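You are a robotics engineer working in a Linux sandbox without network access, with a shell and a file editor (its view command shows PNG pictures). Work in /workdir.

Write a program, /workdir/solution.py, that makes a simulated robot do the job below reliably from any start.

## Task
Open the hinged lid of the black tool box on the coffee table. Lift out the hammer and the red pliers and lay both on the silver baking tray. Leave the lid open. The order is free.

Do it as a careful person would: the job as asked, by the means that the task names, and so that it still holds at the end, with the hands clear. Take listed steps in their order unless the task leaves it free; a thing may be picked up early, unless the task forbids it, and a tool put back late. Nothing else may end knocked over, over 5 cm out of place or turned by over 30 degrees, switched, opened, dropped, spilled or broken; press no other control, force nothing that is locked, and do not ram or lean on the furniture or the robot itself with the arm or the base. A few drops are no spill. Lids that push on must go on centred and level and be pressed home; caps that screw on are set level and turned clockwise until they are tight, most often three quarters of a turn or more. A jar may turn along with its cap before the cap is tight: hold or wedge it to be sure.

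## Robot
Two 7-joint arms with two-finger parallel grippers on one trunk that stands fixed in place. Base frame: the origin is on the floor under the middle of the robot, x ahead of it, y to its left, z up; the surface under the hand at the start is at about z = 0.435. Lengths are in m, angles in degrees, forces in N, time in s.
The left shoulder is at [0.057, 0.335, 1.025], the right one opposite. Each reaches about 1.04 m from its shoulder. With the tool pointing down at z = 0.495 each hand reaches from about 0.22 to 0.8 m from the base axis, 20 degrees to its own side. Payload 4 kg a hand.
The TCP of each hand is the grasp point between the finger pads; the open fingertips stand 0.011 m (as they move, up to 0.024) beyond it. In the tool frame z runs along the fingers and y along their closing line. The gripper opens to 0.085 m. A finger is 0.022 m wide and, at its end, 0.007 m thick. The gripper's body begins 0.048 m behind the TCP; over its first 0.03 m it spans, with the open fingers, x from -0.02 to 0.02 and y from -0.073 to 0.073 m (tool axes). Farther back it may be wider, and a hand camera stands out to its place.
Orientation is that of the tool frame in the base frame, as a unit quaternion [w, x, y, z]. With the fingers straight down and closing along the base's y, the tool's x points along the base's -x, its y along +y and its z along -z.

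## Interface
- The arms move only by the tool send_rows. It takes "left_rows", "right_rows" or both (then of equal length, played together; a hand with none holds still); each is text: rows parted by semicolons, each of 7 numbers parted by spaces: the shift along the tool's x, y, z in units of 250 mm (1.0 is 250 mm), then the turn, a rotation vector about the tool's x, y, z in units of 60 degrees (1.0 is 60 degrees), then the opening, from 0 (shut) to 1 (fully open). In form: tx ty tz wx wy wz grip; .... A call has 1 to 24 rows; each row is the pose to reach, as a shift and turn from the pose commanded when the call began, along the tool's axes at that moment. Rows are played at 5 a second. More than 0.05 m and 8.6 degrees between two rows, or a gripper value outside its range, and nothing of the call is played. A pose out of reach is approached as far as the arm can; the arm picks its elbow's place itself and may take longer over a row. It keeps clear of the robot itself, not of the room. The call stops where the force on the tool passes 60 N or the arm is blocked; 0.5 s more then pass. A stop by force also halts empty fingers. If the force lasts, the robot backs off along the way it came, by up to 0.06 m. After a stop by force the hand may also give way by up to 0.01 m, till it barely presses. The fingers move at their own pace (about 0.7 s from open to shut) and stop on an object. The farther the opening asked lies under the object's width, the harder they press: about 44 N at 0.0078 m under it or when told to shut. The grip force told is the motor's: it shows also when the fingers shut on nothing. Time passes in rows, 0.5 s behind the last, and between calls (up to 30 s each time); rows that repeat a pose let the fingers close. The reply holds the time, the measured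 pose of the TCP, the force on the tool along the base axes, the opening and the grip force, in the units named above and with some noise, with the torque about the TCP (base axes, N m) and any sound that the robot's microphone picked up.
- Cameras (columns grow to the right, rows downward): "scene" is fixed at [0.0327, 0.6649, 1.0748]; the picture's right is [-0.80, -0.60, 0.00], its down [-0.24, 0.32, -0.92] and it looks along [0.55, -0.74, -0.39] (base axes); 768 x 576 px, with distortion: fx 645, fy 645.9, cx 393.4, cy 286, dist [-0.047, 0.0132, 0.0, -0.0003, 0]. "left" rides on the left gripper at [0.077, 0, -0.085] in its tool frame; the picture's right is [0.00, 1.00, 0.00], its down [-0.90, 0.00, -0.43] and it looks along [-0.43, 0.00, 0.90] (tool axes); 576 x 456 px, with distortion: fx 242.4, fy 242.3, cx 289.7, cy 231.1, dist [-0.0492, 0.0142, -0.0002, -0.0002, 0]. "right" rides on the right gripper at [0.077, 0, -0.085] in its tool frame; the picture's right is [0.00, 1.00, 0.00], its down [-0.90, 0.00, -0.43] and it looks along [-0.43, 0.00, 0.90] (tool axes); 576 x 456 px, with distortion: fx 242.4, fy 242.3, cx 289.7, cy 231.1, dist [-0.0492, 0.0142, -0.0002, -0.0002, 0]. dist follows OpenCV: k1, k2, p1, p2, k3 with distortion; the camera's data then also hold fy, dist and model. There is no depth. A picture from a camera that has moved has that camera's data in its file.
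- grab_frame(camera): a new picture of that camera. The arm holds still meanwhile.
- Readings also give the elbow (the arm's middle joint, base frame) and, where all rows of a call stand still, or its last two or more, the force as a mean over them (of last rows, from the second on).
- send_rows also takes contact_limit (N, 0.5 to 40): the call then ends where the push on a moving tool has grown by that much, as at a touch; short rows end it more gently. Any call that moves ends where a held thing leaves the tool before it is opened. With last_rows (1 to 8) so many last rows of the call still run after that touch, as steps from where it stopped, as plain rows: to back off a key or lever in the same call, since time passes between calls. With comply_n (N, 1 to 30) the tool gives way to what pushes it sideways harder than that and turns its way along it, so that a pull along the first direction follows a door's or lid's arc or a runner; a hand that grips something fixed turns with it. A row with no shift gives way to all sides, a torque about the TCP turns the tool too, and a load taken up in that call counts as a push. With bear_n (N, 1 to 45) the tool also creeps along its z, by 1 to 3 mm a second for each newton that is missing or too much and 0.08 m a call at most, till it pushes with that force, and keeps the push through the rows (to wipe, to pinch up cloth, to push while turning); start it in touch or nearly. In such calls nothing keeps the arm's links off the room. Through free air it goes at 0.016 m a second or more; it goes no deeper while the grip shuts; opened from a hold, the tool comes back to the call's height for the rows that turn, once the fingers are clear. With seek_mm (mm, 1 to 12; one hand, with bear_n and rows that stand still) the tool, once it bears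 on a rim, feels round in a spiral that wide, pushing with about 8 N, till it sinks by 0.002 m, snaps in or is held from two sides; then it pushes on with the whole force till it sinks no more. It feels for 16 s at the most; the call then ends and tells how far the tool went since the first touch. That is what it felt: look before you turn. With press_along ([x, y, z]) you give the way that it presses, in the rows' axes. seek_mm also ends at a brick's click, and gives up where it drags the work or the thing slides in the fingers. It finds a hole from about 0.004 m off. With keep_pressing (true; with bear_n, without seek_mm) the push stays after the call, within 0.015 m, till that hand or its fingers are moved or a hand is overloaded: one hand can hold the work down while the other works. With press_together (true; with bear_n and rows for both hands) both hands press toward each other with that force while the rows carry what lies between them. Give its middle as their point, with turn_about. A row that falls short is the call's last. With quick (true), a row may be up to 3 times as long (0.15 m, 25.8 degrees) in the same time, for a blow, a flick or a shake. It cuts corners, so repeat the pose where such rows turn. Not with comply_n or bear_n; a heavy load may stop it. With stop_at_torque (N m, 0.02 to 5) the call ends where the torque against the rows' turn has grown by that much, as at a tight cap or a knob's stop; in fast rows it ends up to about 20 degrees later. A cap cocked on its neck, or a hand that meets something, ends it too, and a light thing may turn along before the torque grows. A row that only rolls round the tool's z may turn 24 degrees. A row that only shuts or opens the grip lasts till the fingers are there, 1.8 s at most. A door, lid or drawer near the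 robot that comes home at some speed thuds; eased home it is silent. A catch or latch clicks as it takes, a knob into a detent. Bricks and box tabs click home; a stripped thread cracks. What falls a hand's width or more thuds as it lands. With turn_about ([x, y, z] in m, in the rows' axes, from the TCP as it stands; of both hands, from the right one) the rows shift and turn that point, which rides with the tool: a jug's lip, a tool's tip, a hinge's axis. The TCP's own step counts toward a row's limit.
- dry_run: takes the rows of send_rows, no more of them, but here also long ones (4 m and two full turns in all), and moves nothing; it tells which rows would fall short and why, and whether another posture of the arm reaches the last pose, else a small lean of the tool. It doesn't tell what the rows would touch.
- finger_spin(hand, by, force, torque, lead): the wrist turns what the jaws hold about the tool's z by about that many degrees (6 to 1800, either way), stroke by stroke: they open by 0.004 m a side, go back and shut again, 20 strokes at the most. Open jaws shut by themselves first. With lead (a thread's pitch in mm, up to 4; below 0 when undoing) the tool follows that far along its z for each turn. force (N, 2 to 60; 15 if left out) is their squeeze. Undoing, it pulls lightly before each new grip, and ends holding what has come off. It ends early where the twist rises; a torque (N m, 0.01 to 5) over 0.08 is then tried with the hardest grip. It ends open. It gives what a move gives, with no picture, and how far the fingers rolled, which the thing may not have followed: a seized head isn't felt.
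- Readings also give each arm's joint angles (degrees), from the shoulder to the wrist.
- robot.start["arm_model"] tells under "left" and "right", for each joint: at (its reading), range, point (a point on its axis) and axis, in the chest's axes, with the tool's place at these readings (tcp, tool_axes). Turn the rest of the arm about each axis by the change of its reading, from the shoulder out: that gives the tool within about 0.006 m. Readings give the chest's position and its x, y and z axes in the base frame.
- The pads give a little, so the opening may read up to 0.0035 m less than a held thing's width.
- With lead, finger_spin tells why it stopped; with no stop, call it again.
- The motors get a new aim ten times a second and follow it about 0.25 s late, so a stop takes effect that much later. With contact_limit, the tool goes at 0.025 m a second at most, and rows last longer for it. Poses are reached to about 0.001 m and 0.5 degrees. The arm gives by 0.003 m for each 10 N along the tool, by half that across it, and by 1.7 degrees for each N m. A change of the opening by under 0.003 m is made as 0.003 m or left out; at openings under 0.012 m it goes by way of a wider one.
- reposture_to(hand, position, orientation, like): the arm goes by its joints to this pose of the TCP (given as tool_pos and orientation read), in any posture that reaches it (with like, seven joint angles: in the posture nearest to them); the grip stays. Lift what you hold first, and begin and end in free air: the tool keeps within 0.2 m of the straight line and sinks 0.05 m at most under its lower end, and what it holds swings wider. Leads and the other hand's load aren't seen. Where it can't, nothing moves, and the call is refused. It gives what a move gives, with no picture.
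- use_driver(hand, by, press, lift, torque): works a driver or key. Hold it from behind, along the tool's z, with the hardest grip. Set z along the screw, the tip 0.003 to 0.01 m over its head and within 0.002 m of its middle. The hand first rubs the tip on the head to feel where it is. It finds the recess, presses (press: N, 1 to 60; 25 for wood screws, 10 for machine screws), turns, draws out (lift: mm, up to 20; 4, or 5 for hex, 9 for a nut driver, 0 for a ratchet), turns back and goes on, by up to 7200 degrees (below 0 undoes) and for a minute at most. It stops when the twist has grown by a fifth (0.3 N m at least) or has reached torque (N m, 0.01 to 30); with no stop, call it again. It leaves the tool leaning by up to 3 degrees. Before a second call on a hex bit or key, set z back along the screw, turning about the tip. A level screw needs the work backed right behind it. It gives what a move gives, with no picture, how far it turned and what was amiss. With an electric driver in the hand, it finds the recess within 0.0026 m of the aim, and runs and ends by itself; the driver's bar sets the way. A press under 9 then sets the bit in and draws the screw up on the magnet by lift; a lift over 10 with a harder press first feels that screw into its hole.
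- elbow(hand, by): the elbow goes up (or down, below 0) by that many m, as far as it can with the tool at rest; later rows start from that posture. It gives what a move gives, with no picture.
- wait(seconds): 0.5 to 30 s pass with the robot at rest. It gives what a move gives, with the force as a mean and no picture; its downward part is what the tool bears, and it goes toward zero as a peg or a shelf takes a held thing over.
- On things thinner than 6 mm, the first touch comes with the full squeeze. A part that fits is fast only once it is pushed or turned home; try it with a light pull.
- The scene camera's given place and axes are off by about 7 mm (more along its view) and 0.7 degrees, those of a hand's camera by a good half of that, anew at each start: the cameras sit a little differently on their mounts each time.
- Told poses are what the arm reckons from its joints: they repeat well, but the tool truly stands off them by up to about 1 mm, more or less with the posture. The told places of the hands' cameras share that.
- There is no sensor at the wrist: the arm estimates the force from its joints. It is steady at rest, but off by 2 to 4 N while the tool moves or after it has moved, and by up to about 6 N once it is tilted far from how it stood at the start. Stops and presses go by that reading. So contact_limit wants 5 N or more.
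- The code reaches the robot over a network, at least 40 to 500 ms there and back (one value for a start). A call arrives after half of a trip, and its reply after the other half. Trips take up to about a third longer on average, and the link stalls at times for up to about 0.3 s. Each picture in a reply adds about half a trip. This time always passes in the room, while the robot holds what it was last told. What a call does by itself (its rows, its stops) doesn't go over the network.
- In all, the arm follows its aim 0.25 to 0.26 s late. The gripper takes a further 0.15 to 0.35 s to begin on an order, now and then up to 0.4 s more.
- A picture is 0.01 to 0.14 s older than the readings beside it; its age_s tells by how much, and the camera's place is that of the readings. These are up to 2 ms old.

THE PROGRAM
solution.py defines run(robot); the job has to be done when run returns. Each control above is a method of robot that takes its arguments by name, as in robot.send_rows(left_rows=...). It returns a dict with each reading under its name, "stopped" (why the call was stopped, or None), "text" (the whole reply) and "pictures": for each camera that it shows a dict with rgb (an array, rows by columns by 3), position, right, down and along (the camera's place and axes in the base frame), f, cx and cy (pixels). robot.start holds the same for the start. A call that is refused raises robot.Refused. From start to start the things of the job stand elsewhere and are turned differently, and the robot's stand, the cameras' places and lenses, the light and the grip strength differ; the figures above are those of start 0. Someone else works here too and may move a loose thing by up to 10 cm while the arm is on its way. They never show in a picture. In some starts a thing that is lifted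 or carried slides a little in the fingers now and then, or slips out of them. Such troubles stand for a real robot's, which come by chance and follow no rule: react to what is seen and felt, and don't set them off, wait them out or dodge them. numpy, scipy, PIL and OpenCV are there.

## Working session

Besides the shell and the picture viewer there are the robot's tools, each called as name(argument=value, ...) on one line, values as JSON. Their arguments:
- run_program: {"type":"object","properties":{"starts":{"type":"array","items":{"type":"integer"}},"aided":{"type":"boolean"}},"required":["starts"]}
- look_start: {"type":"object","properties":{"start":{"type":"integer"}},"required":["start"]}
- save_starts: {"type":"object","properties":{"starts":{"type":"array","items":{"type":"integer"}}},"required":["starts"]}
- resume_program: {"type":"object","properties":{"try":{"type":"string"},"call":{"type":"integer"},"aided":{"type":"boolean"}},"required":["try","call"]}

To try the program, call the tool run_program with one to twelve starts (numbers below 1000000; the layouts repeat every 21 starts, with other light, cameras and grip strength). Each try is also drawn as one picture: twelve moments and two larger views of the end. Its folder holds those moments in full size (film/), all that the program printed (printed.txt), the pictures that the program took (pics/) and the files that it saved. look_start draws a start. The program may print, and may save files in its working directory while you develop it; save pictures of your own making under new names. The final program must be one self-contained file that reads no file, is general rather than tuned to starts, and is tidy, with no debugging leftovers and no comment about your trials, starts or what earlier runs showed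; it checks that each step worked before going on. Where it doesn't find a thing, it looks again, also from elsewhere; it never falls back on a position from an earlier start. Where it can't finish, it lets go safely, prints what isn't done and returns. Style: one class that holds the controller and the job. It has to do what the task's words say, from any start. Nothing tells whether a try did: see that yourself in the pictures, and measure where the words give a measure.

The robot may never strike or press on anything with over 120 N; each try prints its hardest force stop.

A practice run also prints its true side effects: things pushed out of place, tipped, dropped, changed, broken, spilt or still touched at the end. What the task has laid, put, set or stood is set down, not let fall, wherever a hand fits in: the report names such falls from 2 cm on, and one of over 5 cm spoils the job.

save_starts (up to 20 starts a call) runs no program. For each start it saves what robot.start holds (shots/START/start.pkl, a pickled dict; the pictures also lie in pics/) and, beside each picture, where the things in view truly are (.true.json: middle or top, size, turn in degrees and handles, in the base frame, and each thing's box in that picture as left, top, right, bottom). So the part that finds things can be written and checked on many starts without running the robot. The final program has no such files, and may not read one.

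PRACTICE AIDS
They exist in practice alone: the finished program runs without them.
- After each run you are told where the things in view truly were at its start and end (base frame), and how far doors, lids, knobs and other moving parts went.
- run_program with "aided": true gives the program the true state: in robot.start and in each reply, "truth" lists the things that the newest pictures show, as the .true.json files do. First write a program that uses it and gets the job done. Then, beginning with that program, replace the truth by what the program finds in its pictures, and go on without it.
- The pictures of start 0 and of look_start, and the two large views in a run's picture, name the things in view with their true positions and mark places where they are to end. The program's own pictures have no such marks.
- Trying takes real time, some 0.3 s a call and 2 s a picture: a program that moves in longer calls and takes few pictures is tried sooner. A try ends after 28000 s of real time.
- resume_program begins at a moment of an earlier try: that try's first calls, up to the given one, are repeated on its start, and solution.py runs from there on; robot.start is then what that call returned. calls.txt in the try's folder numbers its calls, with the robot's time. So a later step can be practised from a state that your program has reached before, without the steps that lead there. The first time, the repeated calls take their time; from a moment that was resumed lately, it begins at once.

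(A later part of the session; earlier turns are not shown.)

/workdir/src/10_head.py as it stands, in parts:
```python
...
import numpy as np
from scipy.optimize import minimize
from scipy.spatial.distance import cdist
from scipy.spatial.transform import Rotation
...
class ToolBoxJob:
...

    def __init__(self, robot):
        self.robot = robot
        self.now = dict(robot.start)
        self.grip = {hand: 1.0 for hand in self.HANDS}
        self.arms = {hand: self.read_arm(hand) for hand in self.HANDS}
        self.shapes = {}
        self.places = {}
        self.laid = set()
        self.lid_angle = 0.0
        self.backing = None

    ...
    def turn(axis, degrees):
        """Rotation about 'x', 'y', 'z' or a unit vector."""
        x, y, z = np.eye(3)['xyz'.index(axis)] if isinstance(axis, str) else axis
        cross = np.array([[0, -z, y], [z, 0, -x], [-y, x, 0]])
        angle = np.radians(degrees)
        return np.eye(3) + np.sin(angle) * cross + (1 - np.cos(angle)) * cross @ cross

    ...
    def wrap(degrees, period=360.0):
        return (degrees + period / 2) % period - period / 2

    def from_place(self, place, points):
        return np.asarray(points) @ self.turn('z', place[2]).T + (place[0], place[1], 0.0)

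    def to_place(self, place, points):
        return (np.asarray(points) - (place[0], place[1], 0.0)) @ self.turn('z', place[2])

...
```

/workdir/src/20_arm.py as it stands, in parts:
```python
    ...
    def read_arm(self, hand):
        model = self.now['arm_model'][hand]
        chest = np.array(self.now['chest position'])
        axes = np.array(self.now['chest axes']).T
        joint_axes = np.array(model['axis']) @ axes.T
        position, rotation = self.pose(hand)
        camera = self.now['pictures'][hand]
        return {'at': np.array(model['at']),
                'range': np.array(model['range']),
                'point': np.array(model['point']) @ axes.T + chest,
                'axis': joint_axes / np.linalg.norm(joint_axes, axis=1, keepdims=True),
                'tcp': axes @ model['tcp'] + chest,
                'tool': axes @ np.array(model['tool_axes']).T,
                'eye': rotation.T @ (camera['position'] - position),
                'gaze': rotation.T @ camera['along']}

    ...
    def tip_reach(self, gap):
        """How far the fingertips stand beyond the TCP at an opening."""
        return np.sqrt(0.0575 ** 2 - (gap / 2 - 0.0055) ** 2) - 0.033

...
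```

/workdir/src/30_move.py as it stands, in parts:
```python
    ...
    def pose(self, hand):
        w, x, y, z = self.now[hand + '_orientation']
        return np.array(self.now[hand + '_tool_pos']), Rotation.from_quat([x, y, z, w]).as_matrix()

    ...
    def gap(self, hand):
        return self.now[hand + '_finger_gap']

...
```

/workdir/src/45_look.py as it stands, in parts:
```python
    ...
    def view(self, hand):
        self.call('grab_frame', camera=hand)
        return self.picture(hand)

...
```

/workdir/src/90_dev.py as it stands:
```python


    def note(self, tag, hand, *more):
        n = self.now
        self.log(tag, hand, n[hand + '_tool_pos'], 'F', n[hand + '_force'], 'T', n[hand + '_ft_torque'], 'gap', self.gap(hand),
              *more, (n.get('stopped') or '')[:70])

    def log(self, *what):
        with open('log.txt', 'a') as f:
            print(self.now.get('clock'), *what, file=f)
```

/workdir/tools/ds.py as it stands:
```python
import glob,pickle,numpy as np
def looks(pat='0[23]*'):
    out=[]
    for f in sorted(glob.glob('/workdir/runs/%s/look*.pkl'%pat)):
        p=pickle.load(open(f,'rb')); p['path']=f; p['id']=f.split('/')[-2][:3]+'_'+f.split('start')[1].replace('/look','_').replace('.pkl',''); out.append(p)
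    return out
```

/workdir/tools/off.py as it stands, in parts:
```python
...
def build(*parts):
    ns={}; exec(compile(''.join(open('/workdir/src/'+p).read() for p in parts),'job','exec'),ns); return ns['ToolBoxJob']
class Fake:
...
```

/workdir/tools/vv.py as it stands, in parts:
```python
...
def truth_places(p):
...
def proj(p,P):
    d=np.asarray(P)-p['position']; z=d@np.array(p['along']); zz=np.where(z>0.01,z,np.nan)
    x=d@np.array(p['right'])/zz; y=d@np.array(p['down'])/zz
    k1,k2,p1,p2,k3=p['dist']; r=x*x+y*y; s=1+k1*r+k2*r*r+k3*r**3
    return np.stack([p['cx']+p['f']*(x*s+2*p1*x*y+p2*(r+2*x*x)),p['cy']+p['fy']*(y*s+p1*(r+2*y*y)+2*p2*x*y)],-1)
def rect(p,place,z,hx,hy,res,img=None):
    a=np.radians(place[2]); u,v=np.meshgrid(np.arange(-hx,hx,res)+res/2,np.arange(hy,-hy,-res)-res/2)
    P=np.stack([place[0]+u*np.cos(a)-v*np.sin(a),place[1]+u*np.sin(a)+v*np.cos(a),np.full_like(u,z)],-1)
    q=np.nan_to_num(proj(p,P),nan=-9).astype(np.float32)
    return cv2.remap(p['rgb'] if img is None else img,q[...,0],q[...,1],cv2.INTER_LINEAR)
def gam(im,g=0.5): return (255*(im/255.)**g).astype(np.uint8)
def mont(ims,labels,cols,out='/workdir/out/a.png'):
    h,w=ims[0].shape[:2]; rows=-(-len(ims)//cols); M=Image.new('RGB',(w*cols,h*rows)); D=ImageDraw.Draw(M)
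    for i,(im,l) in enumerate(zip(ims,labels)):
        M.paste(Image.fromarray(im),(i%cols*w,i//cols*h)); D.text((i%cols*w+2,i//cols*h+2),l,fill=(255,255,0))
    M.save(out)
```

View /workdir/out/a.png

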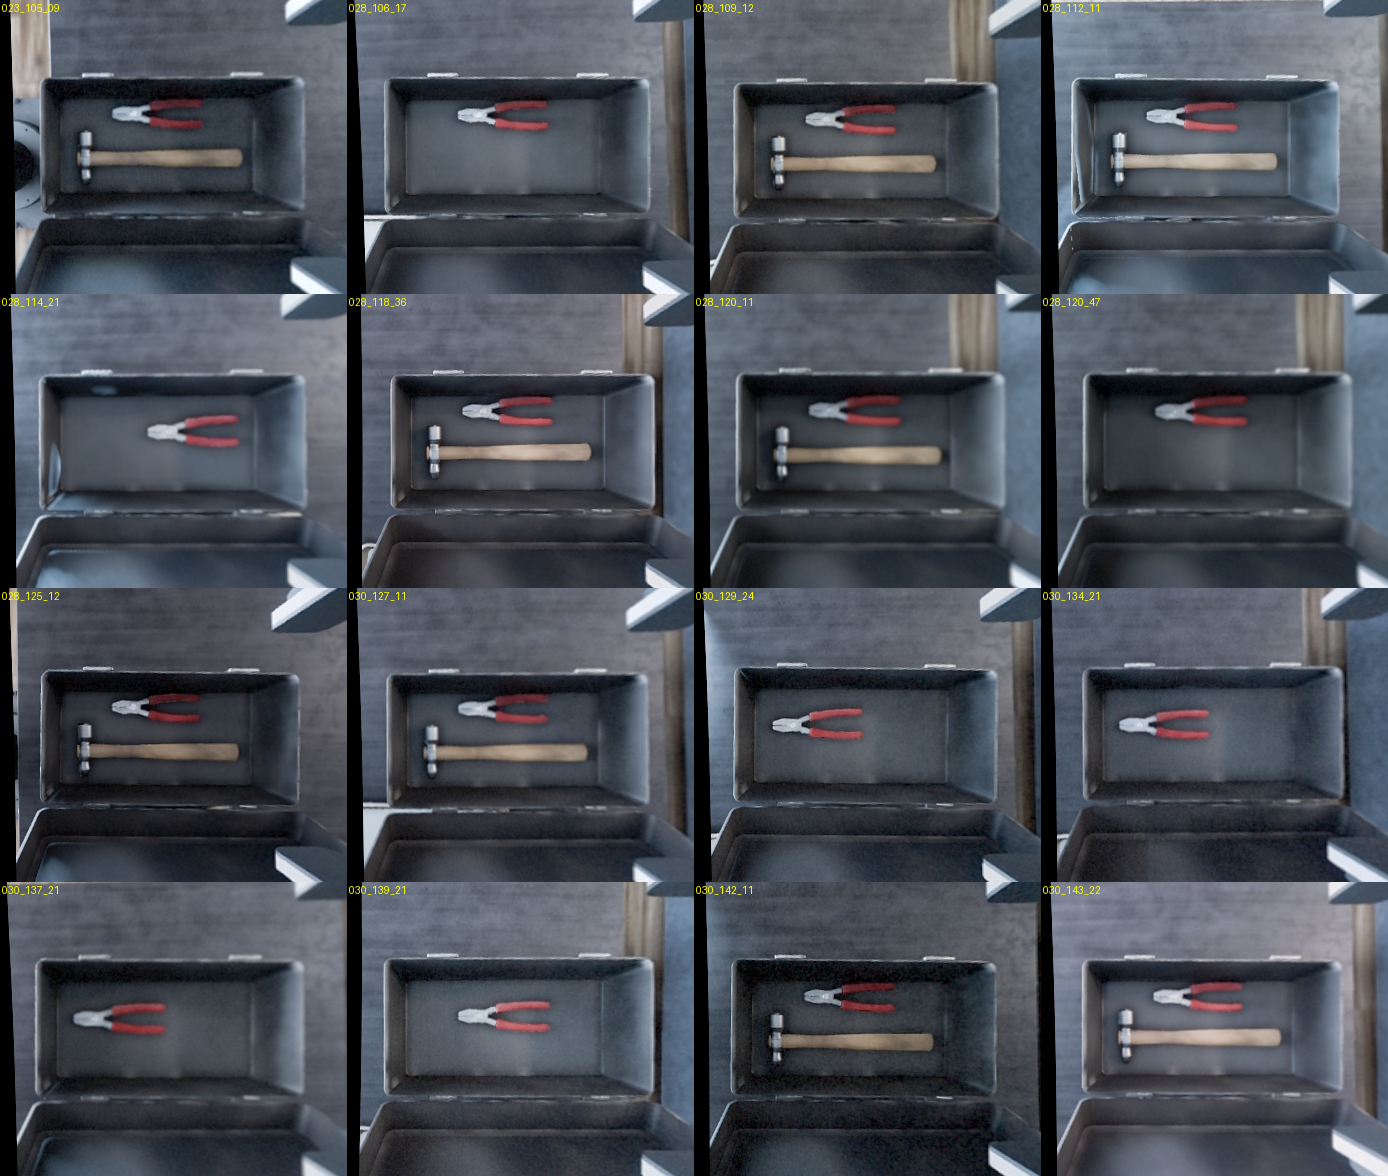

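View /workdir/out/b.png

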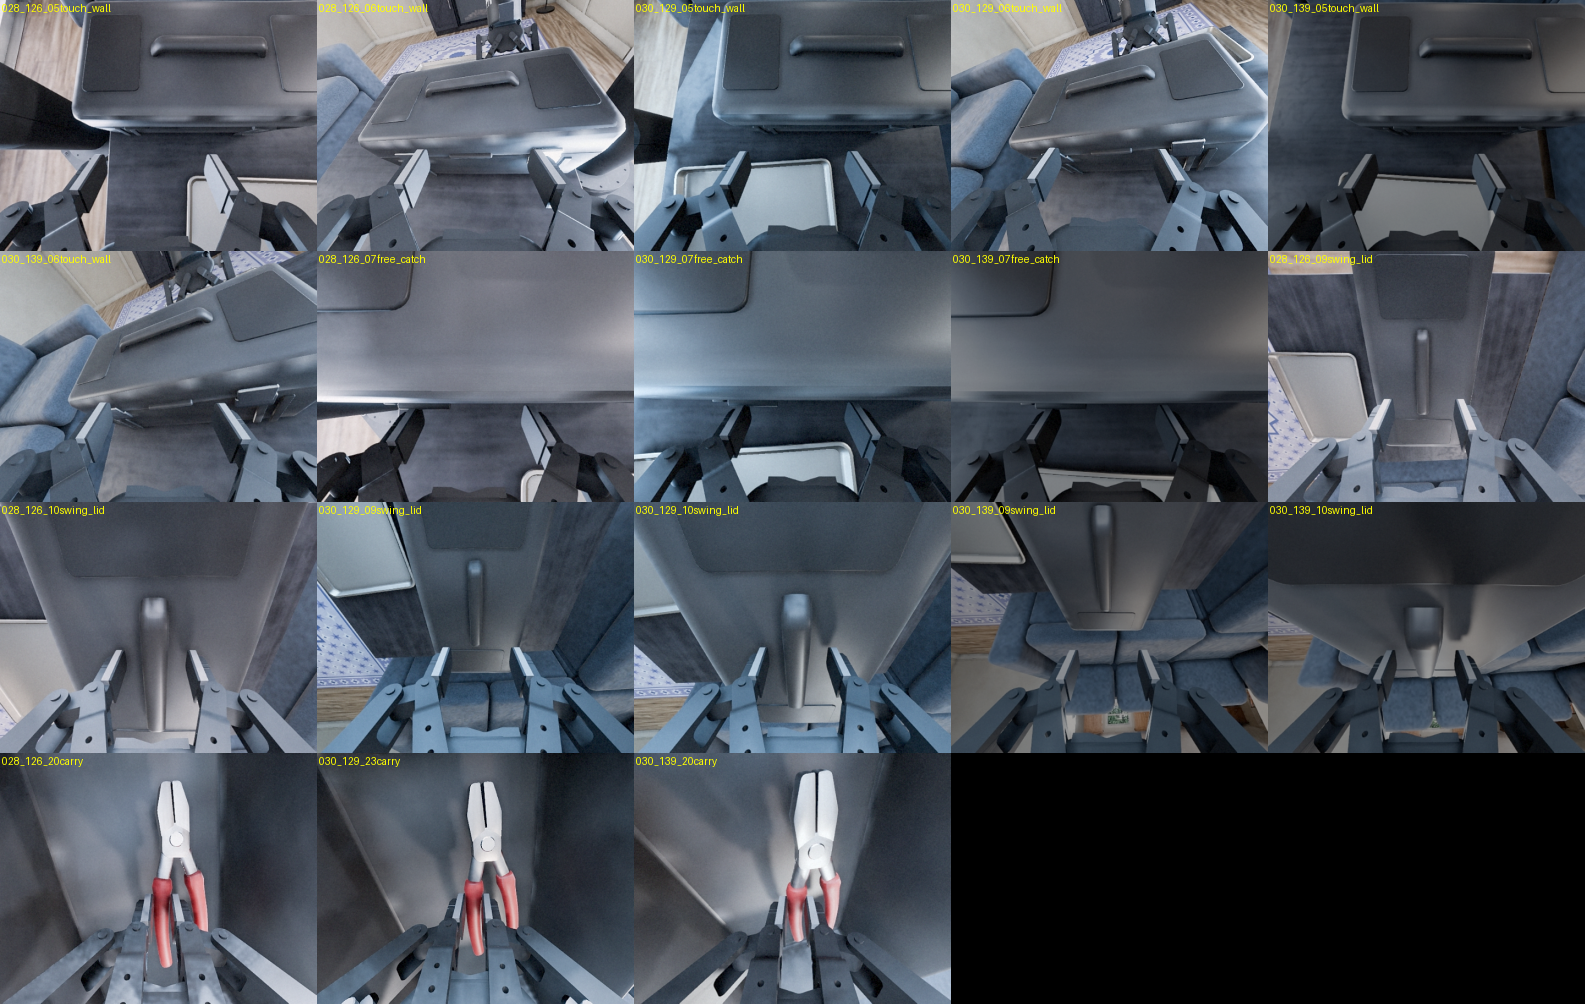

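```bash
cd /workdir/tools && cat > v4.py <<'EOF'
from vv import *
L=looks()
def gridded(im,hx,hy,res,step=0.01):
    im=Image.fromarray(im); D=ImageDraw.Draw(im,'RGBA')
    for k in range(-30,31):
        v=k*step
        if abs(v)<hx:
            D.line([((v+hx)/res,0),((v+hx)/res,im.size[1])],fill=(0,255,0,110 if k%5==0 else 35))
            if k%2==0: D.text(((v+hx)/res+1,0),str(round(v*1000)),fill=(255,255,0))
        if abs(v)<hy:
            D.line([(0,(hy-v)/res),(im.size[0],(hy-v)/res)],fill=(0,255,0,110 if k%5==0 else 35))
            if k%2==0: D.text((0,(hy-v)/res),str(round(v*1000)),fill=(255,255,0))
    return np.array(im)
def avg(S,name,z,hx,hy,res):
    ims=np.array([rect(p,truth_places(p)[name],z,hx,hy,res) for p in S]).astype(float)
    return np.median(ims,0).astype(np.uint8)
if __name__=='__main__':
    out=[]
    S=[p for p in L if p['why'][2]=='pick' and p['asked']==['pliers'] and p['pose'][0][2]>0.6 and p['pose'][1][0,0]>0]
    out.append(gridded(gam(avg(S,'pliers',0.448,0.18,0.04,0.00025),0.8),0.18,0.04,0.00025))
    S=[p for p in L if p['why'][2]=='pick' and p['asked']==['hammer'] and p['pose'][0][2]>0.6 and p['pose'][1][0,0]>0]
    out.append(gridded(gam(avg(S,'hammer',0.453,0.18,0.06,0.00025),0.8),0.18,0.06,0.00025))
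    S=[p for p in L if p['why'][2]=='find' and p['asked'][0]=='tray' and 'hammer' in truth_places(p) and truth_places(p)['hammer'][1]<-0.1]
    out.append(gridded(gam(avg(S,'hammer',0.453,0.18,0.06,0.00025),0.8),0.18,0.06,0.00025))
    Image.fromarray(np.vstack(out)).save('/workdir/out/a.png')
EOF
python3 v4.py
```

```text
(no output)
```

View /workdir/out/a.png

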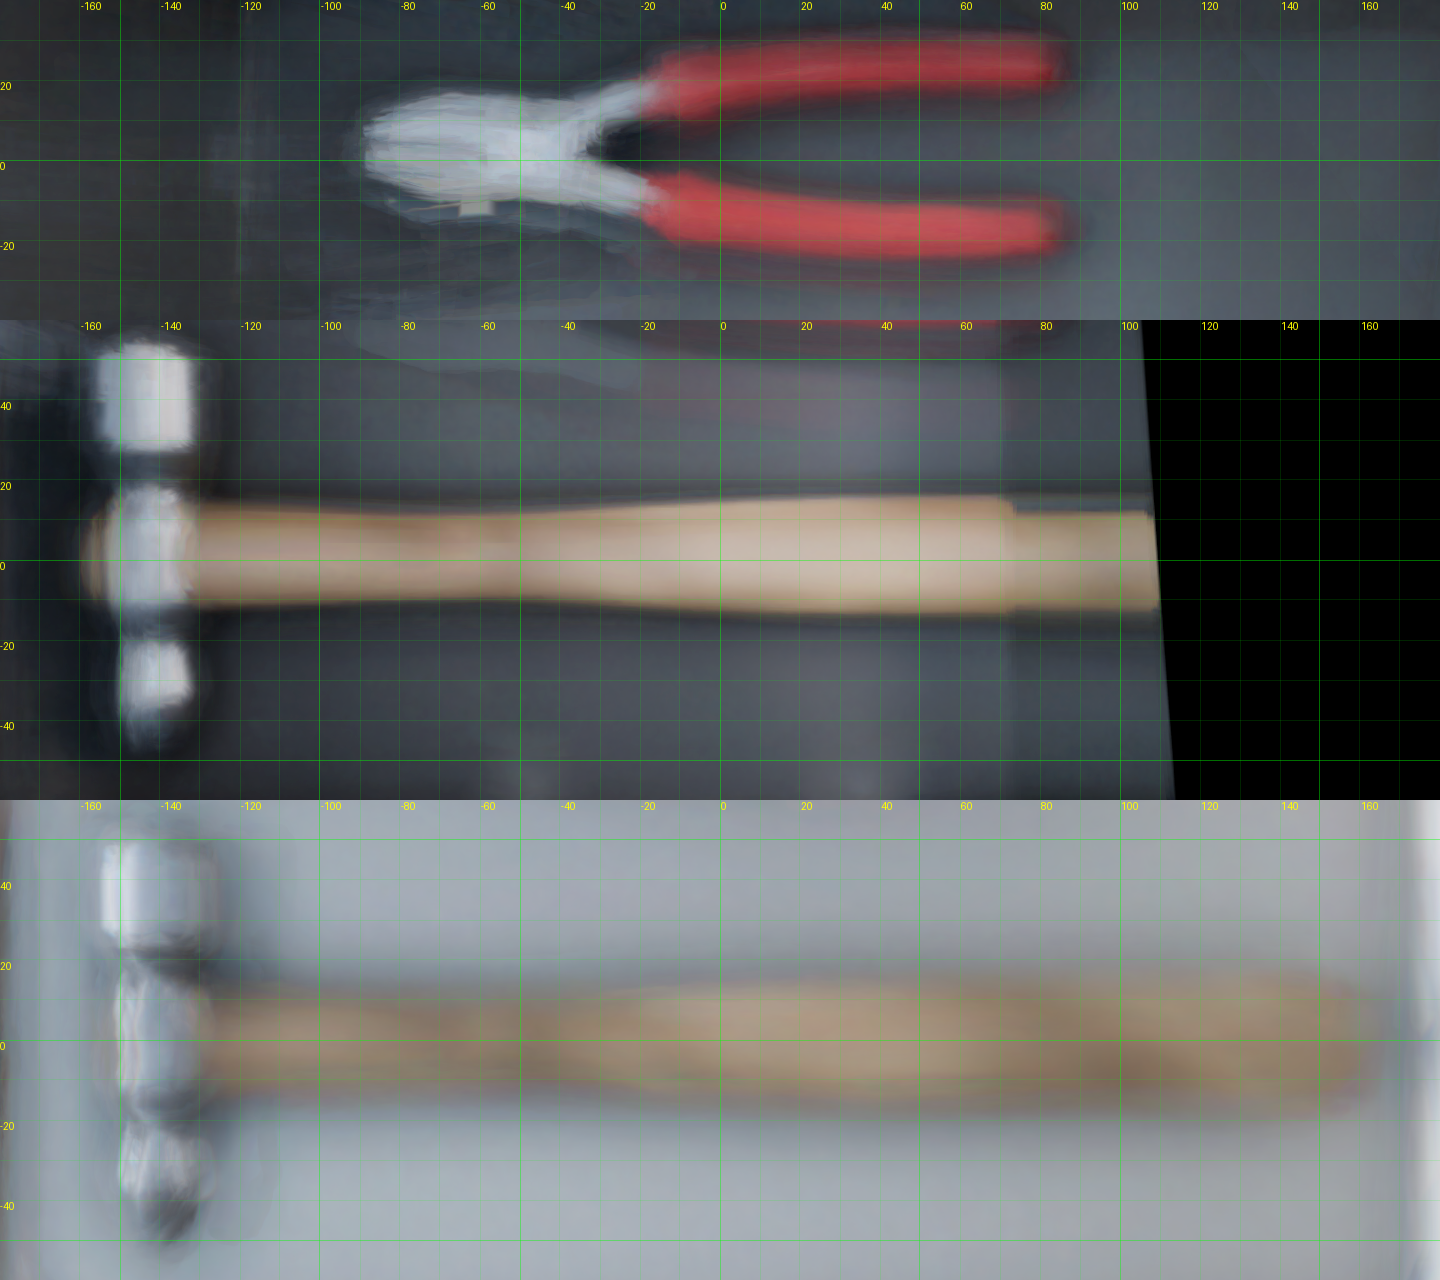

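```bash
cd /workdir/tools && cat > v5.py <<'EOF'
from v4 import *
out=[]
S=[p for p in L if p['why'][2]=='find' and p['asked']==['tray']]
out.append(gridded(gam(avg(S,'tray',0.452,0.22,0.15,0.0006),0.8),0.22,0.15,0.0006))
S=[p for p in L if p['why'][1]=='survey' and p['asked']==['box'] and truth_places(p)['lid']<1]
a=avg(S,'box',0.612,0.22,0.15,0.0006); out.append(gridded(np.clip((a.astype(float)-30)*2.2,0,255).astype(np.uint8),0.22,0.15,0.0006))
S=[p for p in L if p['why'][1]=='survey' and p['asked'][0]=='box' and truth_places(p).get('lid',105)>60]
a=avg(S,'box',0.559,0.22,0.15,0.0006); out.append(gridded(gam(a,0.55),0.22,0.15,0.0006))
S=[p for p in L if p['why'][2]=='touch_wall' and p['hand']=='right']
a=avg(S,'box',0.612,0.22,0.15,0.0006); out.append(gridded(np.clip((a.astype(float)-10)*2.2,0,255).astype(np.uint8),0.22,0.15,0.0006))
Image.fromarray(np.vstack([np.hstack(out[:2]),np.hstack(out[2:])])).save('/workdir/out/a.png')
EOF
python3 v5.py
```

```text
(no output)
```

View /workdir/out/a.png

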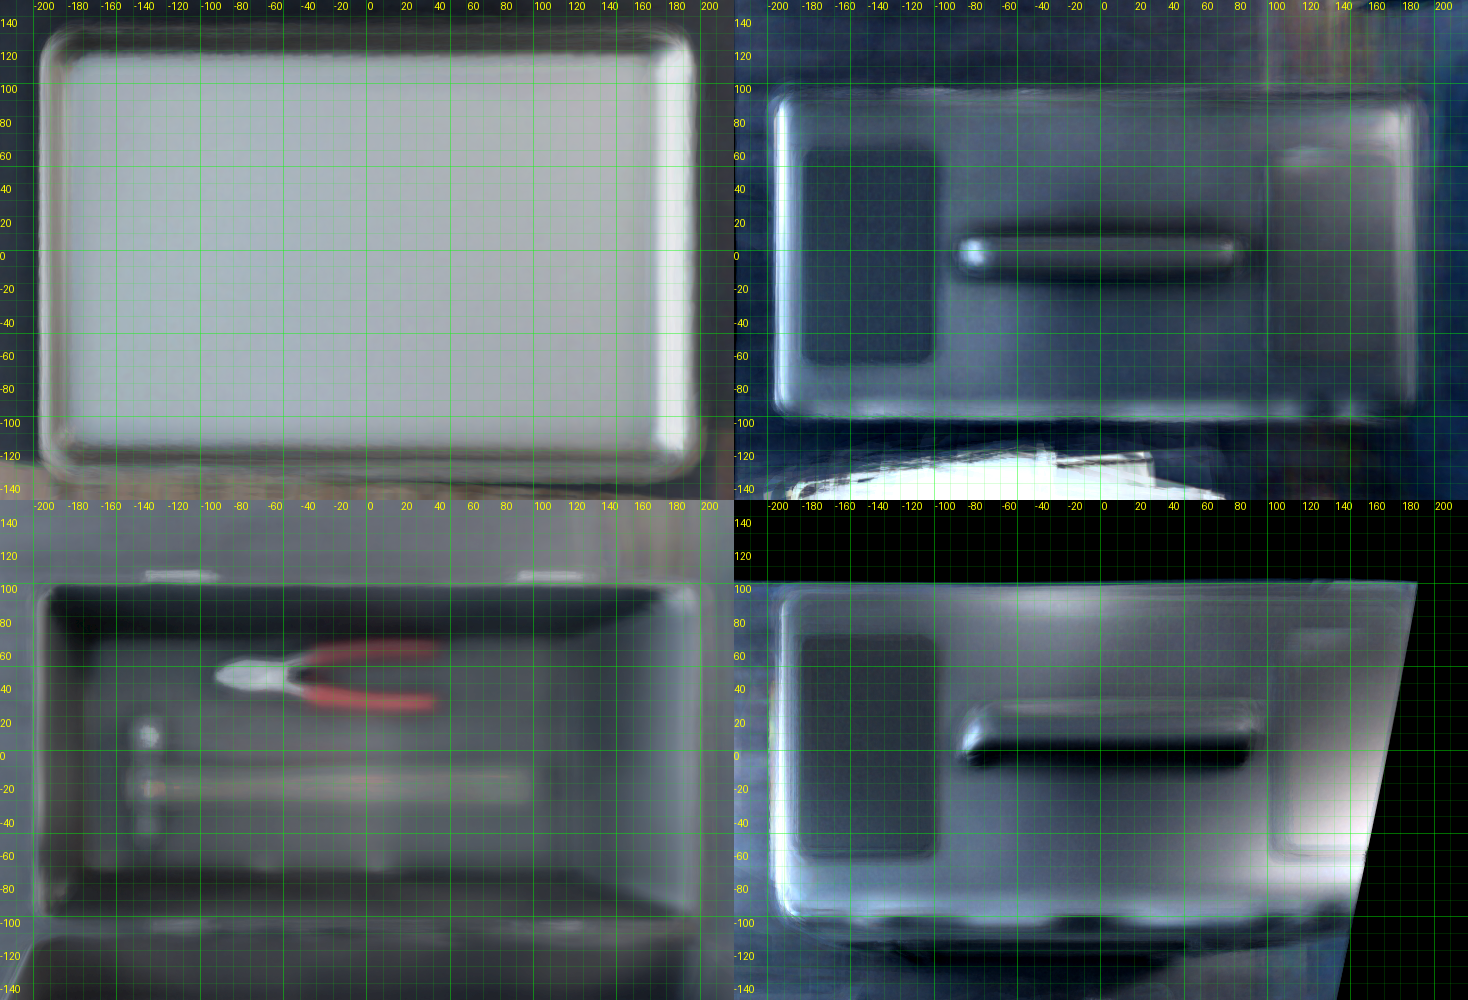

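```bash
cd /workdir && cat > src/40_see.py <<'EOF'

    # -------------------------------------------------------------- seeing

    def picture(self, hand):
        """The newest picture of a hand's camera, with the points of each finger that hide the view."""
        picture = dict(self.now['pictures'][hand])
        position, rotation = self.pose(hand)
        half, tip = self.gap(hand) / 2, self.tip_reach(self.gap(hand))
        outline = np.array([(half, tip), (half + 0.008, tip), (half + 0.034, tip - 0.048), (0.072, -0.07), (0.0, -0.06)])
        fingers = [[(x, side * y, z) for y, z in outline for x in (-0.012, 0.016)] for side in (-1, 1)]
        picture['fingers'] = list(np.array(fingers) @ rotation.T + position)
        picture['position'] = picture['position'] + rotation @ self.arms[hand]['eye error']
        picture['shades'] = np.log(picture['rgb'].astype(np.float32) + 12.0)
        return picture

    @staticmethod
    def project(picture, points):
        """Columns and rows of points in a picture; far outside it for points that the lens does not take in."""
        right, down, along = np.moveaxis((points - picture['position'])
                                         @ np.array([picture['right'], picture['down'], picture['along']]).T, -1, 0)
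        x, y = right / np.maximum(along, 1e-3), down / np.maximum(along, 1e-3)
        k1, k2, p1, p2, k3 = picture['dist']
        r2 = np.minimum(x * x + y * y, 4.0)
        radial = 1 + r2 * (k1 + r2 * (k2 + r2 * k3))
        column = picture['cx'] + picture['f'] * (x * radial + 2 * p1 * x * y + p2 * (r2 + 2 * x * x))
        row = picture['cy'] + picture['fy'] * (y * radial + p1 * (r2 + 2 * y * y) + 2 * p2 * x * y)
        return [np.where((along > 0.01) & (r2 < 4.0), value, -99.0).astype(np.float32) for value in (column, row)]

    def box_blocks(self):
        """The corners of the box's four walls and of its lid."""
        (length, width), blocks = self.BOX_HALF, []
        for xs, ys in [((x,), (-width, width)) for x in (-length, length)] + [((-length, length), (y,)) for y in (-width, width)]:
            blocks.append(list(itertools.product(xs, ys, (self.TABLE, self.RIM))))
        lid = np.array(list(itertools.product((-length, length), (-width, width), (self.RIM, self.LID_TOP))))
        blocks.append((lid - self.HINGE) @ self.turn('x', self.lid_angle).T + self.HINGE)
        return [self.from_place(self.places['box'], block) for block in blocks]

    def edge_map(self, picture, cue, height, corner, cells, blocks):
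        """A square of a level plane: its edges as complex numbers, and where it is in view.

        A number's size is the edge's strength, from 0 to 1. Its angle is the direction in which
        the cue grows, or twice that for cues whose edges may go either way.
        """
        mix, faint, order = self.CUES[cue]
        x, y = np.meshgrid(*(start + np.arange(cells) * self.CELL for start in corner))
        columns, rows = self.project(picture, np.dstack([x, y, np.full_like(x, height)]))
        seen = cv2.remap(np.ones(picture['rgb'].shape[:2], np.uint8), columns, rows, cv2.INTER_NEAREST)
        eye = picture['position']
        for block in blocks:
            shadow = eye[:2] + (block - eye)[:, :2] * ((eye[2] - height) / np.maximum(eye[2] - block[:, 2], 0.005))[:, None]
            cv2.fillConvexPoly(seen, cv2.convexHull(np.int32((shadow - corner) / self.CELL)), 0)
        seen = cv2.erode(seen, np.ones((3, 3), np.uint8)).astype(np.float32)
        flat = cv2.remap(picture['shades'], columns, rows, cv2.INTER_LINEAR, borderMode=cv2.BORDER_REPLICATE)
        flat = cv2.GaussianBlur(flat, (0, 0), 0.7) @ np.float32(mix).T
        slope = np.gradient(flat, axis=1) + 1j * np.gradient(flat, axis=0)
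        edges = seen * (slope ** order).sum(axis=2) / ((np.abs(slope) ** 2).sum(axis=2) + faint ** 2) ** (order / 2)
        return gaussian_filter(edges, 0.7) - gaussian_filter(edges, 6.0) * (order - 1), seen

    def strokes(self, shape):
        """(cue, height, points, normals) of each stroke of an outline; points and normals as complex numbers."""
        mirrors, lines = self.OUTLINES[shape]
        strokes = []
        for cue, height, corners in lines:
            corners = np.array(corners) @ (0.001, 0.001j)
            way = np.r_[0.0, np.cumsum(np.abs(np.diff(corners)))]
            points = np.interp(np.linspace(0.0, way[-1], int(way[-1] / 0.003) + 2), way, corners)
            normals = 1j * np.gradient(points) / np.abs(np.gradient(points))
            for x, y in mirrors:
                strokes.append((cue, height, x * points.real + 1j * y * points.imag, x * normals.real + 1j * y * normals.imag))
        return strokes

    def candidates(self, strokes, maps, yaws, border):
        """Places (in cells of the maps) at which the strokes lie on many edges, best first."""
        small = {key: cv2.pyrDown(cv2.GaussianBlur(np.dstack([edges.real, edges.imag]), (0, 0), 0.8))
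                 for key, (edges, _) in maps.items()}
        half, peaks = border // 2, []
        for yaw in yaws:
            spin = np.exp(1j * np.radians(yaw))
            templates = {key: np.zeros((2 * half + 1,) * 2, np.complex64) for key in maps}
            for cue, height, points, normals in strokes:
                cells = np.round(points * spin / (2 * self.CELL)) + half * (1 + 1j)
                np.add.at(templates[cue, height], (cells.imag.astype(int), cells.real.astype(int)),
                          (normals * spin) ** self.CUES[cue][2] / np.sqrt(len(points)))
            match = sum(cv2.matchTemplate(small[key], np.dstack([template.real, template.imag]), cv2.TM_CCORR)
                        for key, template in templates.items())
            for _ in range(2):
                _, best, _, (column, row) = cv2.minMaxLoc(match)
                peaks.append((best, 2 * (column + half), 2 * (row + half), yaw))
                cv2.circle(match, (column, row), 3, -99.0, -1)
        chosen = []
        for _, *place in sorted(peaks, reverse=True):
            if all(np.hypot(*np.subtract(place, other)[:2]) > 5 or abs(self.wrap(place[2] - other[2])) > 10 for other in chosen):
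                chosen.append(place)
        return chosen[:5]

    def support(self, strokes, maps, place):
        """For each stroke, the mean strength of the edges along it and the share of it that is in view."""
        spin, result = np.exp(1j * np.radians(place[2])), []
        for cue, height, points, normals in strokes:
            cells = points * spin / self.CELL + complex(*place[:2])
            edges, seen = (map_coordinates(layer, [cells.imag, cells.real], order=1) for layer in maps[cue, height])
            result.append(((edges * np.conj(normals * spin) ** self.CUES[cue][2]).real.mean(), seen.mean()))
        return np.array(result).T

    def match(self, shape, picture, centre, reach, blocks):
        """(quality, place) of the best fit of an outline within reach of the centre."""
        strokes = self.strokes(shape)
        border = int(max(np.abs(stroke[2]).max() for stroke in strokes) / self.CELL) + 4
        cells = 2 * (int(reach / self.CELL) + border)
        corner = centre[:2] - cells / 2 * self.CELL
        maps = {key: self.edge_map(picture, *key, corner, cells, blocks) for key in {stroke[:2] for stroke in strokes}}
        weights = np.sqrt([len(stroke[2]) for stroke in strokes])
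        fits = []
        for start in self.candidates(strokes, maps, range(-180, 180, 3) if shape in self.BODY else range(-90, 90, 2), border):
            fit = minimize(lambda place: -weights @ self.support(strokes, maps, place)[0], start, method='Nelder-Mead',
                           options={'initial_simplex': np.vstack([start, start + np.eye(3)]), 'xatol': 0.1, 'fatol': 0.01})
            strength, seen = self.support(strokes, maps, fit.x)
            strength = np.sort(strength[seen > 0.3] / seen[seen > 0.3])
            quality = strength[:(len(strength) + 1) // 2].mean() if weights @ seen > 0.4 * weights.sum() else 0.0
            fits.append((quality, np.array([*(corner + fit.x[:2] * self.CELL), fit.x[2]]), -fit.fun / weights.sum(), self.support(strokes, maps, fit.x)))
        self.fits = fits
        return max(fits, key=lambda fit: fit[0])[:2]
EOF
python3 - <<'EOF'
s=open('/workdir/src/10_head.py').read()
s=s.replace("from scipy.optimize import minimize\n","from scipy.ndimage import gaussian_filter, map_coordinates\nfrom scipy.optimize import minimize\n")
s=s.replace("""
    def __init__(self, robot):""","""
    CELL = 0.002                     # grid on which pictures are laid out flat
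    # What makes an edge: (mixes of log red, green and blue; a faint step per cell; 1 if it has a sign, else 2).
    CUES = {'any': (np.eye(3), 0.04, 2), 'red': ([(1, -1, 0)], 0.1, 1), 'tan': ([(0.5, 0.5, -1)], 0.04, 1)}
    # Outlines as (mirrorings, strokes). A stroke is (cue, height, corners in mm), with the cue on its left.
    SIDES, QUARTERS = ((1, 1), (1, -1)), ((1, 1), (1, -1), (-1, 1), (-1, -1))
    OUTLINES = {
        'lid': (QUARTERS, [('any', 0.605, [(0, 101), (185, 101)]), ('any', 0.605, [(197, 0), (197, 90)]),
                           ('any', 0.615, [(99, 0), (99, 60), (105, 66), (170, 66)]), ('any', 0.622, [(0, 11), (75, 11)])]),
        'rim': (QUARTERS, [('any', 0.559, [(0, 100), (188, 100)]), ('any', 0.559, [(198, 0), (198, 90)])]),
        'tray': (QUARTERS, [('any', 0.452, [(0, 136), (180, 136)]), ('any', 0.452, [(196, 0), (196, 120)]),
                            ('any', 0.439, [(0, 120), (170, 120)]), ('any', 0.439, [(179, 0), (179, 110)])]),
        'hammer': (SIDES, [('tan', 0.453, [(-10, 13), (-60, 10.8), (-128, 12.5)]),
                           ('tan', 0.453, [(157, 0), (157, 9), (150, 15.5), (50, 14.8), (-10, 13)]),
                           ('any', 0.453, [(-131, 16), (-131, 46)]), ('any', 0.453, [(-155, 0), (-155, 46)])]),
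        'pliers': (SIDES, [('red', 0.448, [(84, 21), (80, 26.5), (60, 27.2), (25, 26), (0, 23.8), (-16, 20)]),
                           ('red', 0.448, [(-18, 15), (-12, 7), (20, 12), (50, 13.5), (80, 14.5)]),
                           ('any', 0.448, [(-88, 5), (-68, 12.8), (-40, 12), (-22, 16)])])}

    def __init__(self, robot):""")
open('/workdir/src/10_head.py','w').write(s)
s=open('/workdir/src/20_arm.py').read()
s=s.replace("""                'gaze': rotation.T @ camera['along']}""","""                'eye error': np.zeros(3),
                'gaze': rotation.T @ camera['along']}""")
open('/workdir/src/20_arm.py','w').write(s)
EOF
cat > tools/ve.py <<'EOF'
from vv import *
from off import build,Fake
import time
from scipy.spatial.transform import Rotation
np.set_printoptions(precision=3,suppress=True,linewidth=200)
cv2.setNumThreads(1)
def job():
    J=build('10_head.py','20_arm.py','30_move.py','40_see.py','60_tools.py','90_dev.py'); return J(Fake(0))
def load(b,p):
    h=p['hand']; x,y,z,w=Rotation.from_matrix(p['pose'][1]).as_quat()
    b.now.update({'pictures':{h:p},h+'_tool_pos':p['pose'][0],h+'_orientation':[w,x,y,z],h+'_finger_gap':p['gap']})
    b.places=dict(p['places']); b.lid_angle=p['lid']
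    return b.picture(h)
def view_centre(pic,z=0.5):
    ray=np.array(pic['along'])-0.2*np.array(pic['down']); return pic['position']+ray*(z-pic['position'][2])/ray[2]
def kind(p): return {'run':'start','survey':'survey'}.get(p['why'][1],p['why'][2]+('_low' if p['pose'][0][2]<(0.5 if p['why'][2]=='pick' else 0.7 if p['why'][2]=='swing_lid' else 0) else ''))
def one(b,p,shape):
    pic=load(b,p); name={'lid':'box','rim':'box'}.get(shape,shape); T=truth_places(p)
    if 'pliers' in T: T['pliers'][:2]=b.from_place(T['pliers'],(0,0.0025,0))[:2]
    if 'box' in T: b.places['box']=T['box']; b.lid_angle=105. if T.get('lid',105)>60 else 0.
    blocks=pic['fingers']+(b.box_blocks() if name!='box' and 'box' in b.places else [])
    close=p['why'][1]=='stayed'
    t=time.time(); q,pl=b.match(shape,pic,p['places'][name] if close else view_centre(pic),0.13 if close else 0.35,blocks); t=time.time()-t
    tr=T.get(name)
    if shape=='lid' and T.get('lid',105)>60 or shape=='rim' and T.get('lid',105)<60: tr=None
    if name in b.BODY and tr is not None and T[name+'_z'][1]>0.49: tr=None
    def err(pl): return None if tr is None else np.r_[b.to_place(tr,(*pl[:2],0))[:2]*1000,b.wrap(pl[2]-tr[2],360 if name in b.BODY else 180)]
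    return dict(id=p['id'],kind=kind(p),hand=p['hand'],shape=shape,q=q,place=pl,err=err(pl),t=t,fits=[(f[0],err(f[1]),f[2],f[3],f[1]) for f in b.fits],pose=p['pose'],truth=tr)
def draw(b,p,shape,pl,im=None,S=2):
    pic=load(b,p)
    if im is None:
        im=cv2.resize(gam(p['rgb'],0.7),None,fx=S,fy=S,interpolation=cv2.INTER_CUBIC)
        for F in pic['fingers']:
            c,r=b.project(pic,F); ok=c>-90; cv2.polylines(im,[cv2.convexHull(np.int32(np.c_[c,r][ok]*S))],True,(255,0,255))
    for cue,h,pts,n in b.strokes(shape):
        c,r=b.project(pic,b.from_place(pl,np.c_[pts.real,pts.imag,np.full(len(pts),h)]))
        for u,v in zip(c,r): cv2.circle(im,(int(u*S+S/2),int(v*S+S/2)),1,(0,255,0),-1)
    return im
if __name__=='__main__':
    b=job(); L=looks('030_start129')
    for p in L:
        for n in p['asked']:
            for shape in {'box':('lid','rim')}.get(n,(n,)):
                if kind(p) in('free_catch',) or kind(p)=='carry' and n=='box': continue
                r=one(b,p,shape); print(r['id'],r['kind'],shape,'q %.2f'%r['q'],r['err'],'t %.1f'%r['t'],[round(float(f[0]),2) for f in r['fits']])
EOF
cd tools && python3 ve.py
```

```text
030_129_01 start lid q 0.10 [-2.098  3.375  0.78 ] t 1.5 [0.1, 0.08, 0.04, 0.1, -0.01]
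030_129_01 start rim q 0.12 None t 0.5 [0.07, 0.12, 0.07, 0.12, -0.02]
030_129_01 start tray q 0.02 [327.045 748.52   -4.717] t 1.1 [0.02, 0.02, -0.0, 0.01, -0.07]
030_129_03 survey tray q 0.23 [-0.25   4.233  0.053] t 1.1 [0.23, 0.05, 0.01, 0.03, 0.07]
030_129_04 survey lid q 0.25 [-1.161 -2.741 -0.778] t 1.5 [0.25, 0.15, 0.03, 0.24, 0.03]
030_129_04 survey rim q 0.08 None t 0.6 [0.07, 0.07, 0.05, 0.07, 0.08]
030_129_05 touch_wall lid q 0.14 [6.534 4.197 0.562] t 0.8 [0.14, 0.09, 0.1, 0.02, -0.0]
030_129_05 touch_wall rim q 0.16 None t 0.3 [0.12, 0.09, 0.08, 0.16, 0.08]
030_129_06 touch_wall lid q 0.20 [  5.508 -12.738  -1.102] t 0.8 [0.2, 0.11, 0.01, -0.04, 0.01]
030_129_06 touch_wall rim q 0.19 None t 0.3 [0.19, 0.09, 0.17, 0.01, 0.11]
030_129_08 survey lid q 0.23 [-1.036 -4.528 -0.539] t 1.5 [0.23, 0.09, 0.05, 0.04, 0.18]
030_129_08 survey rim q 0.10 None t 0.5 [0.06, 0.1, 0.07, 0.03, 0.07]
030_129_09 swing_lid lid q 0.20 [ 5.139 -0.785 -1.862] t 0.8 [0.2, 0.06, 0.01, 0.06, 0.04]
030_129_09 swing_lid rim q 0.16 None t 0.3 [0.04, 0.16, -0.02, -0.02, 0.02]
030_129_10 swing_lid_low lid q 0.11 [3.917 0.264 0.44 ] t 0.8 [0.11, 0.03, -0.06, 0.0, 0.09]
030_129_10 swing_lid_low rim q 0.21 None t 0.3 [0.05, 0.21, 0.08, 0.1, 0.06]
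030_129_11 survey lid q 0.07 None t 1.5 [0.07, 0.05, 0.05, 0.03, 0.02]
030_129_11 survey rim q 0.27 [-2.367 -0.913 -0.655] t 0.6 [0.27, 0.15, 0.12, 0.12, 0.02]
030_129_12 survey lid q 0.08 None t 1.5 [0.08, 0.07, 0.03, 0.05, 0.03]
030_129_12 survey rim q 0.24 [-1.962 -0.738 -0.41 ] t 0.6 [0.24, 0.17, 0.09, 0.12, 0.09]
030_129_12 survey pliers q 0.57 [ 1.607 -2.22  -0.424] t 0.9 [0.57, 0.57, 0.18, 0.22, 0.23]
030_129_12 survey hammer q 0.44 [ 44.999  -0.568 179.758] t 1.1 [0.29, 0.35, 0.19, 0.44, 0.08]
030_129_13 pick hammer q 0.55 [-59.037   2.276 179.456] t 0.5 [0.31, 0.43, 0.35, 0.13, 0.55]
030_129_14 pick_low hammer q 0.11 [-126.22     2.918  179.9  ] t 0.6 [0.11, 0.0, 0.0, 0.0, 0.0]
030_129_15 carry tray q 0.16 [11.468 -0.479 -1.208] t 0.6 [0.16, 0.04, 0.0, 0.0, 0.09]
030_129_16 survey tray q 0.20 [-1.854 -0.161 -0.313] t 1.1 [0.2, 0.1, 0.07, 0.06, 0.03]
030_129_16 survey pliers q 0.04 None t 0.9 [0.02, 0.04, 0.02, -0.0, -0.01]
030_129_16 survey hammer q 0.49 [ 35.959  -0.767 179.621] t 1.1 [0.49, 0.34, 0.19, 0.19, 0.19]
030_129_17 survey lid q 0.03 None t 1.5 [0.03, 0.02, 0.02, -0.09, 0.01]
030_129_17 survey rim q 0.27 [-2.716 -0.504 -0.523] t 0.6 [0.27, 0.11, 0.01, 0.13, 0.07]
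030_129_17 survey hammer q 0.22 None t 1.2 [0.09, 0.22, 0.16, 0.21, 0.1]
030_129_17 survey pliers q 0.56 [ 1.042 -2.046 -0.67 ] t 0.9 [0.56, 0.56, 0.2, 0.23, 0.29]
030_129_18 pick pliers q 0.52 [-0.664 -2.362 -0.316] t 0.4 [0.52, 0.52, 0.17, 0.17, 0.3]
030_129_19 pick_low pliers q 0.32 [-1.888 -3.57  -0.658] t 0.4 [0.32, 0.32, 0.13, 0.12, 0.0]
030_129_20 survey lid q 0.03 None t 1.6 [0.03, 0.02, 0.01, 0.02, 0.01]
030_129_20 survey rim q 0.26 [-2.322 -0.71  -0.591] t 0.6 [0.26, 0.17, 0.12, 0.08, 0.01]
030_129_20 survey hammer q 0.29 None t 1.2 [0.29, 0.1, 0.11, 0.06, 0.03]
030_129_20 survey pliers q 0.57 [ 0.789 -2.076 -0.497] t 0.9 [0.57, 0.57, 0.27, 0.21, 0.18]
030_129_21 pick pliers q 0.55 [-0.778 -2.518 -0.46 ] t 0.4 [0.55, 0.55, 0.55, 0.24, 0.25]
030_129_22 pick_low pliers q 0.36 [-2.065 -3.462 -0.718] t 0.4 [0.36, 0.36, 0.14, 0.11, 0.17]
030_129_24 survey lid q 0.03 None t 1.6 [0.03, 0.03, 0.02, 0.01, -0.01]
030_129_24 survey rim q 0.28 [-2.059 -0.805 -0.568] t 0.6 [0.28, 0.16, 0.07, 0.11, 0.03]
030_129_24 survey hammer q 0.23 None t 1.3 [0.14, 0.12, 0.23, 0.04, 0.03]
030_129_24 survey pliers q 0.55 [ 0.131 -2.268 -1.665] t 1.0 [0.55, 0.55, 0.19, 0.55, 0.2]
030_129_25 pick pliers q 0.58 [ 0.956 -7.221 -1.304] t 0.5 [0.58, 0.58, 0.15, 0.2, 0.16]
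030_129_26 pick_low pliers q 0.55 [-3.46  -5.205 -2.958] t 0.5 [0.55, 0.54, 0.41, 0.42, 0.42]
030_129_27 carry tray q 0.31 [ 0.855 -5.407  0.209] t 0.7 [0.31, 0.17, -0.03, 0.06, 0.02]
030_129_28 survey tray q 0.23 [0.164 4.125 0.13 ] t 1.2 [0.23, 0.07, 0.07, 0.02, 0.07]
030_129_28 survey hammer q 0.50 [  40.095    3.82  -179.468] t 1.2 [0.34, 0.5, 0.21, 0.15, 0.15]
030_129_28 survey pliers q 0.03 [ 69.55   38.378 177.51 ] t 1.0 [-0.01, 0.02, 0.02, 0.01, 0.03]
```

```bash
cd /workdir/tools && cat > v6.py <<'EOF'
from ve import *
b=job(); L={p['id']:p for p in looks('030_start129')}
ims=[];lab=[]
for i,shape in (('28','pliers'),('12','hammer'),('14','hammer'),('06','lid'),('26','pliers'),('15','tray')):
    p=L['030_129_'+i]; r=one(b,p,shape); im=draw(b,p,shape,r['truth']); ims.append(cv2.resize(im,None,fx=0.6,fy=0.6,interpolation=cv2.INTER_AREA)); lab.append(i)
    for f in r['fits'][:3]: print(i,round(f[0],2),f[1],round(f[2],2),f[3][0].round(2),f[3][1].round(1))
mont(ims,lab,2)
EOF
python3 v6.py
```

```text
28 -0.01 [ -2.416 -15.877 -22.799] 0.35 [-0.11  0.91  0.01  0.92  0.21  0.06] [1. 1. 1. 1. 1. 1.]
28 0.02 [2.501 2.625 0.461] 0.33 [ 0.82 -0.13  0.9   0.01  0.16  0.17] [1. 1. 1. 1. 1. 1.]
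28 0.02 [ 4.287 35.129  9.038] 0.33 [ 0.07  0.81 -0.06  0.82  0.04  0.23] [1. 1. 1. 1. 1. 1.]
12 0.29 [-0.382 -0.571 -0.459] 0.67 [0.86 0.88 0.86 0.9  0.35 0.29 0.35 0.18] [1. 1. 1. 1. 1. 1. 1. 1.]
12 0.35 [-31.958   0.051  -0.229] 0.63 [0.68 0.75 0.82 0.83 0.27 0.19 0.41 0.54] [1. 1. 1. 1. 1. 1. 1. 1.]
12 0.19 [ 21.4    -0.747 179.72 ] 0.55 [ 0.65  0.56  0.85  0.83 -0.09 -0.08  0.54  0.39] [1. 1. 1. 1. 1. 1. 1. 1.]
14 0.11 [-126.22     2.918  179.9  ] 0.29 [0.89 0.72 0.14 0.   0.09 0.13 0.04 0.03] [1.  0.9 0.2 0.  1.  1.  0.  0. ]
14 0.0 [-114.456    3.319  179.745] 0.29 [0.86 0.74 0.2  0.   0.12 0.09 0.01 0.  ] [1.  0.9 0.3 0.  0.  0.  0.  0. ]
14 0.0 [-7.367  2.727 -0.002] 0.28 [ 0.62  0.85  0.15  0.16 -0.01  0.01  0.03  0.12] [0.7 1.  0.2 0.2 0.  0.  0.1 0.3]
06 0.2 [  5.508 -12.738  -1.102] 0.3 [0.17 0.51 0.23 0.46 0.32 0.25 0.43 0.41 0.18 0.18 0.11 0.17 0.37 0.43 0.37 0.3 ] [1. 1. 1. 1. 1. 1. 1. 1. 1. 1. 1. 1. 1. 1. 1. 1.]
06 0.11 [ 5.459  7.513 -3.517] 0.2 [0.21 0.03 0.04 0.16 0.29 0.03 0.33 0.35 0.34 0.16 0.06 0.21 0.16 0.23 0.29 0.37] [0.7 1.  0.9 1.  1.  1.  0.7 1.  1.  1.  1.  1.  1.  1.  1.  1. ]
06 0.01 [ 98.865 -14.053  -1.247] 0.17 [ 0.13  0.35  0.14  0.49  0.03  0.03  0.44  0.49  0.15 -0.06 -0.01 -0.07  0.02  0.03  0.26  0.26] [1. 1. 1. 1. 1. 1. 1. 1. 1. 1. 1. 1. 1. 1. 1. 1.]
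26 0.55 [-3.46  -5.205 -2.958] 0.4 [ 0.43  0.35  0.39  0.85 -0.02  0.32] [0.6 0.6 0.5 1.  0.  0.8]
26 0.54 [-3.478 -5.154 -3.003] 0.4 [ 0.43  0.35  0.39  0.85 -0.02  0.32] [0.6 0.6 0.5 1.  0.  0.8]
26 0.41 [ 92.182 -12.63  173.935] 0.35 [0.47 0.53 0.66 0.28 0.   0.03] [0.9 0.9 1.  0.9 0.1 0.1]
15 0.16 [11.468 -0.479 -1.208] 0.14 [ 0.11  0.18  0.26  0.2   0.    0.    0.32 -0.03  0.13  0.09  0.3   0.26  0.    0.    0.25  0.1 ] [0.3 0.4 1.  1.  0.  0.  0.9 0.4 0.3 0.4 1.  1.  0.  0.  1.  1. ]
15 0.04 [-57.35  -60.513  89.219] 0.16 [ 0.09 -0.03  0.03  0.21  0.36  0.35  0.4   0.37  0.1   0.01 -0.03  0.13 -0.08 -0.05  0.32  0.44] [0.4 0.7 0.  0.6 1.  1.  1.  1.  1.  0.9 1.  0.8 1.  1.  1.  1. ]
15 0.0 [-40.782 -60.606 -89.647] 0.13 [ 0.01 -0.    0.   -0.11  0.33  0.34  0.31  0.35  0.02  0.11  0.05  0.22 -0.1  -0.09  0.33  0.43] [0.  0.8 0.  0.7 1.  1.  0.9 1.  0.5 1.  0.  1.  1.  1.  1.  1. ]
```

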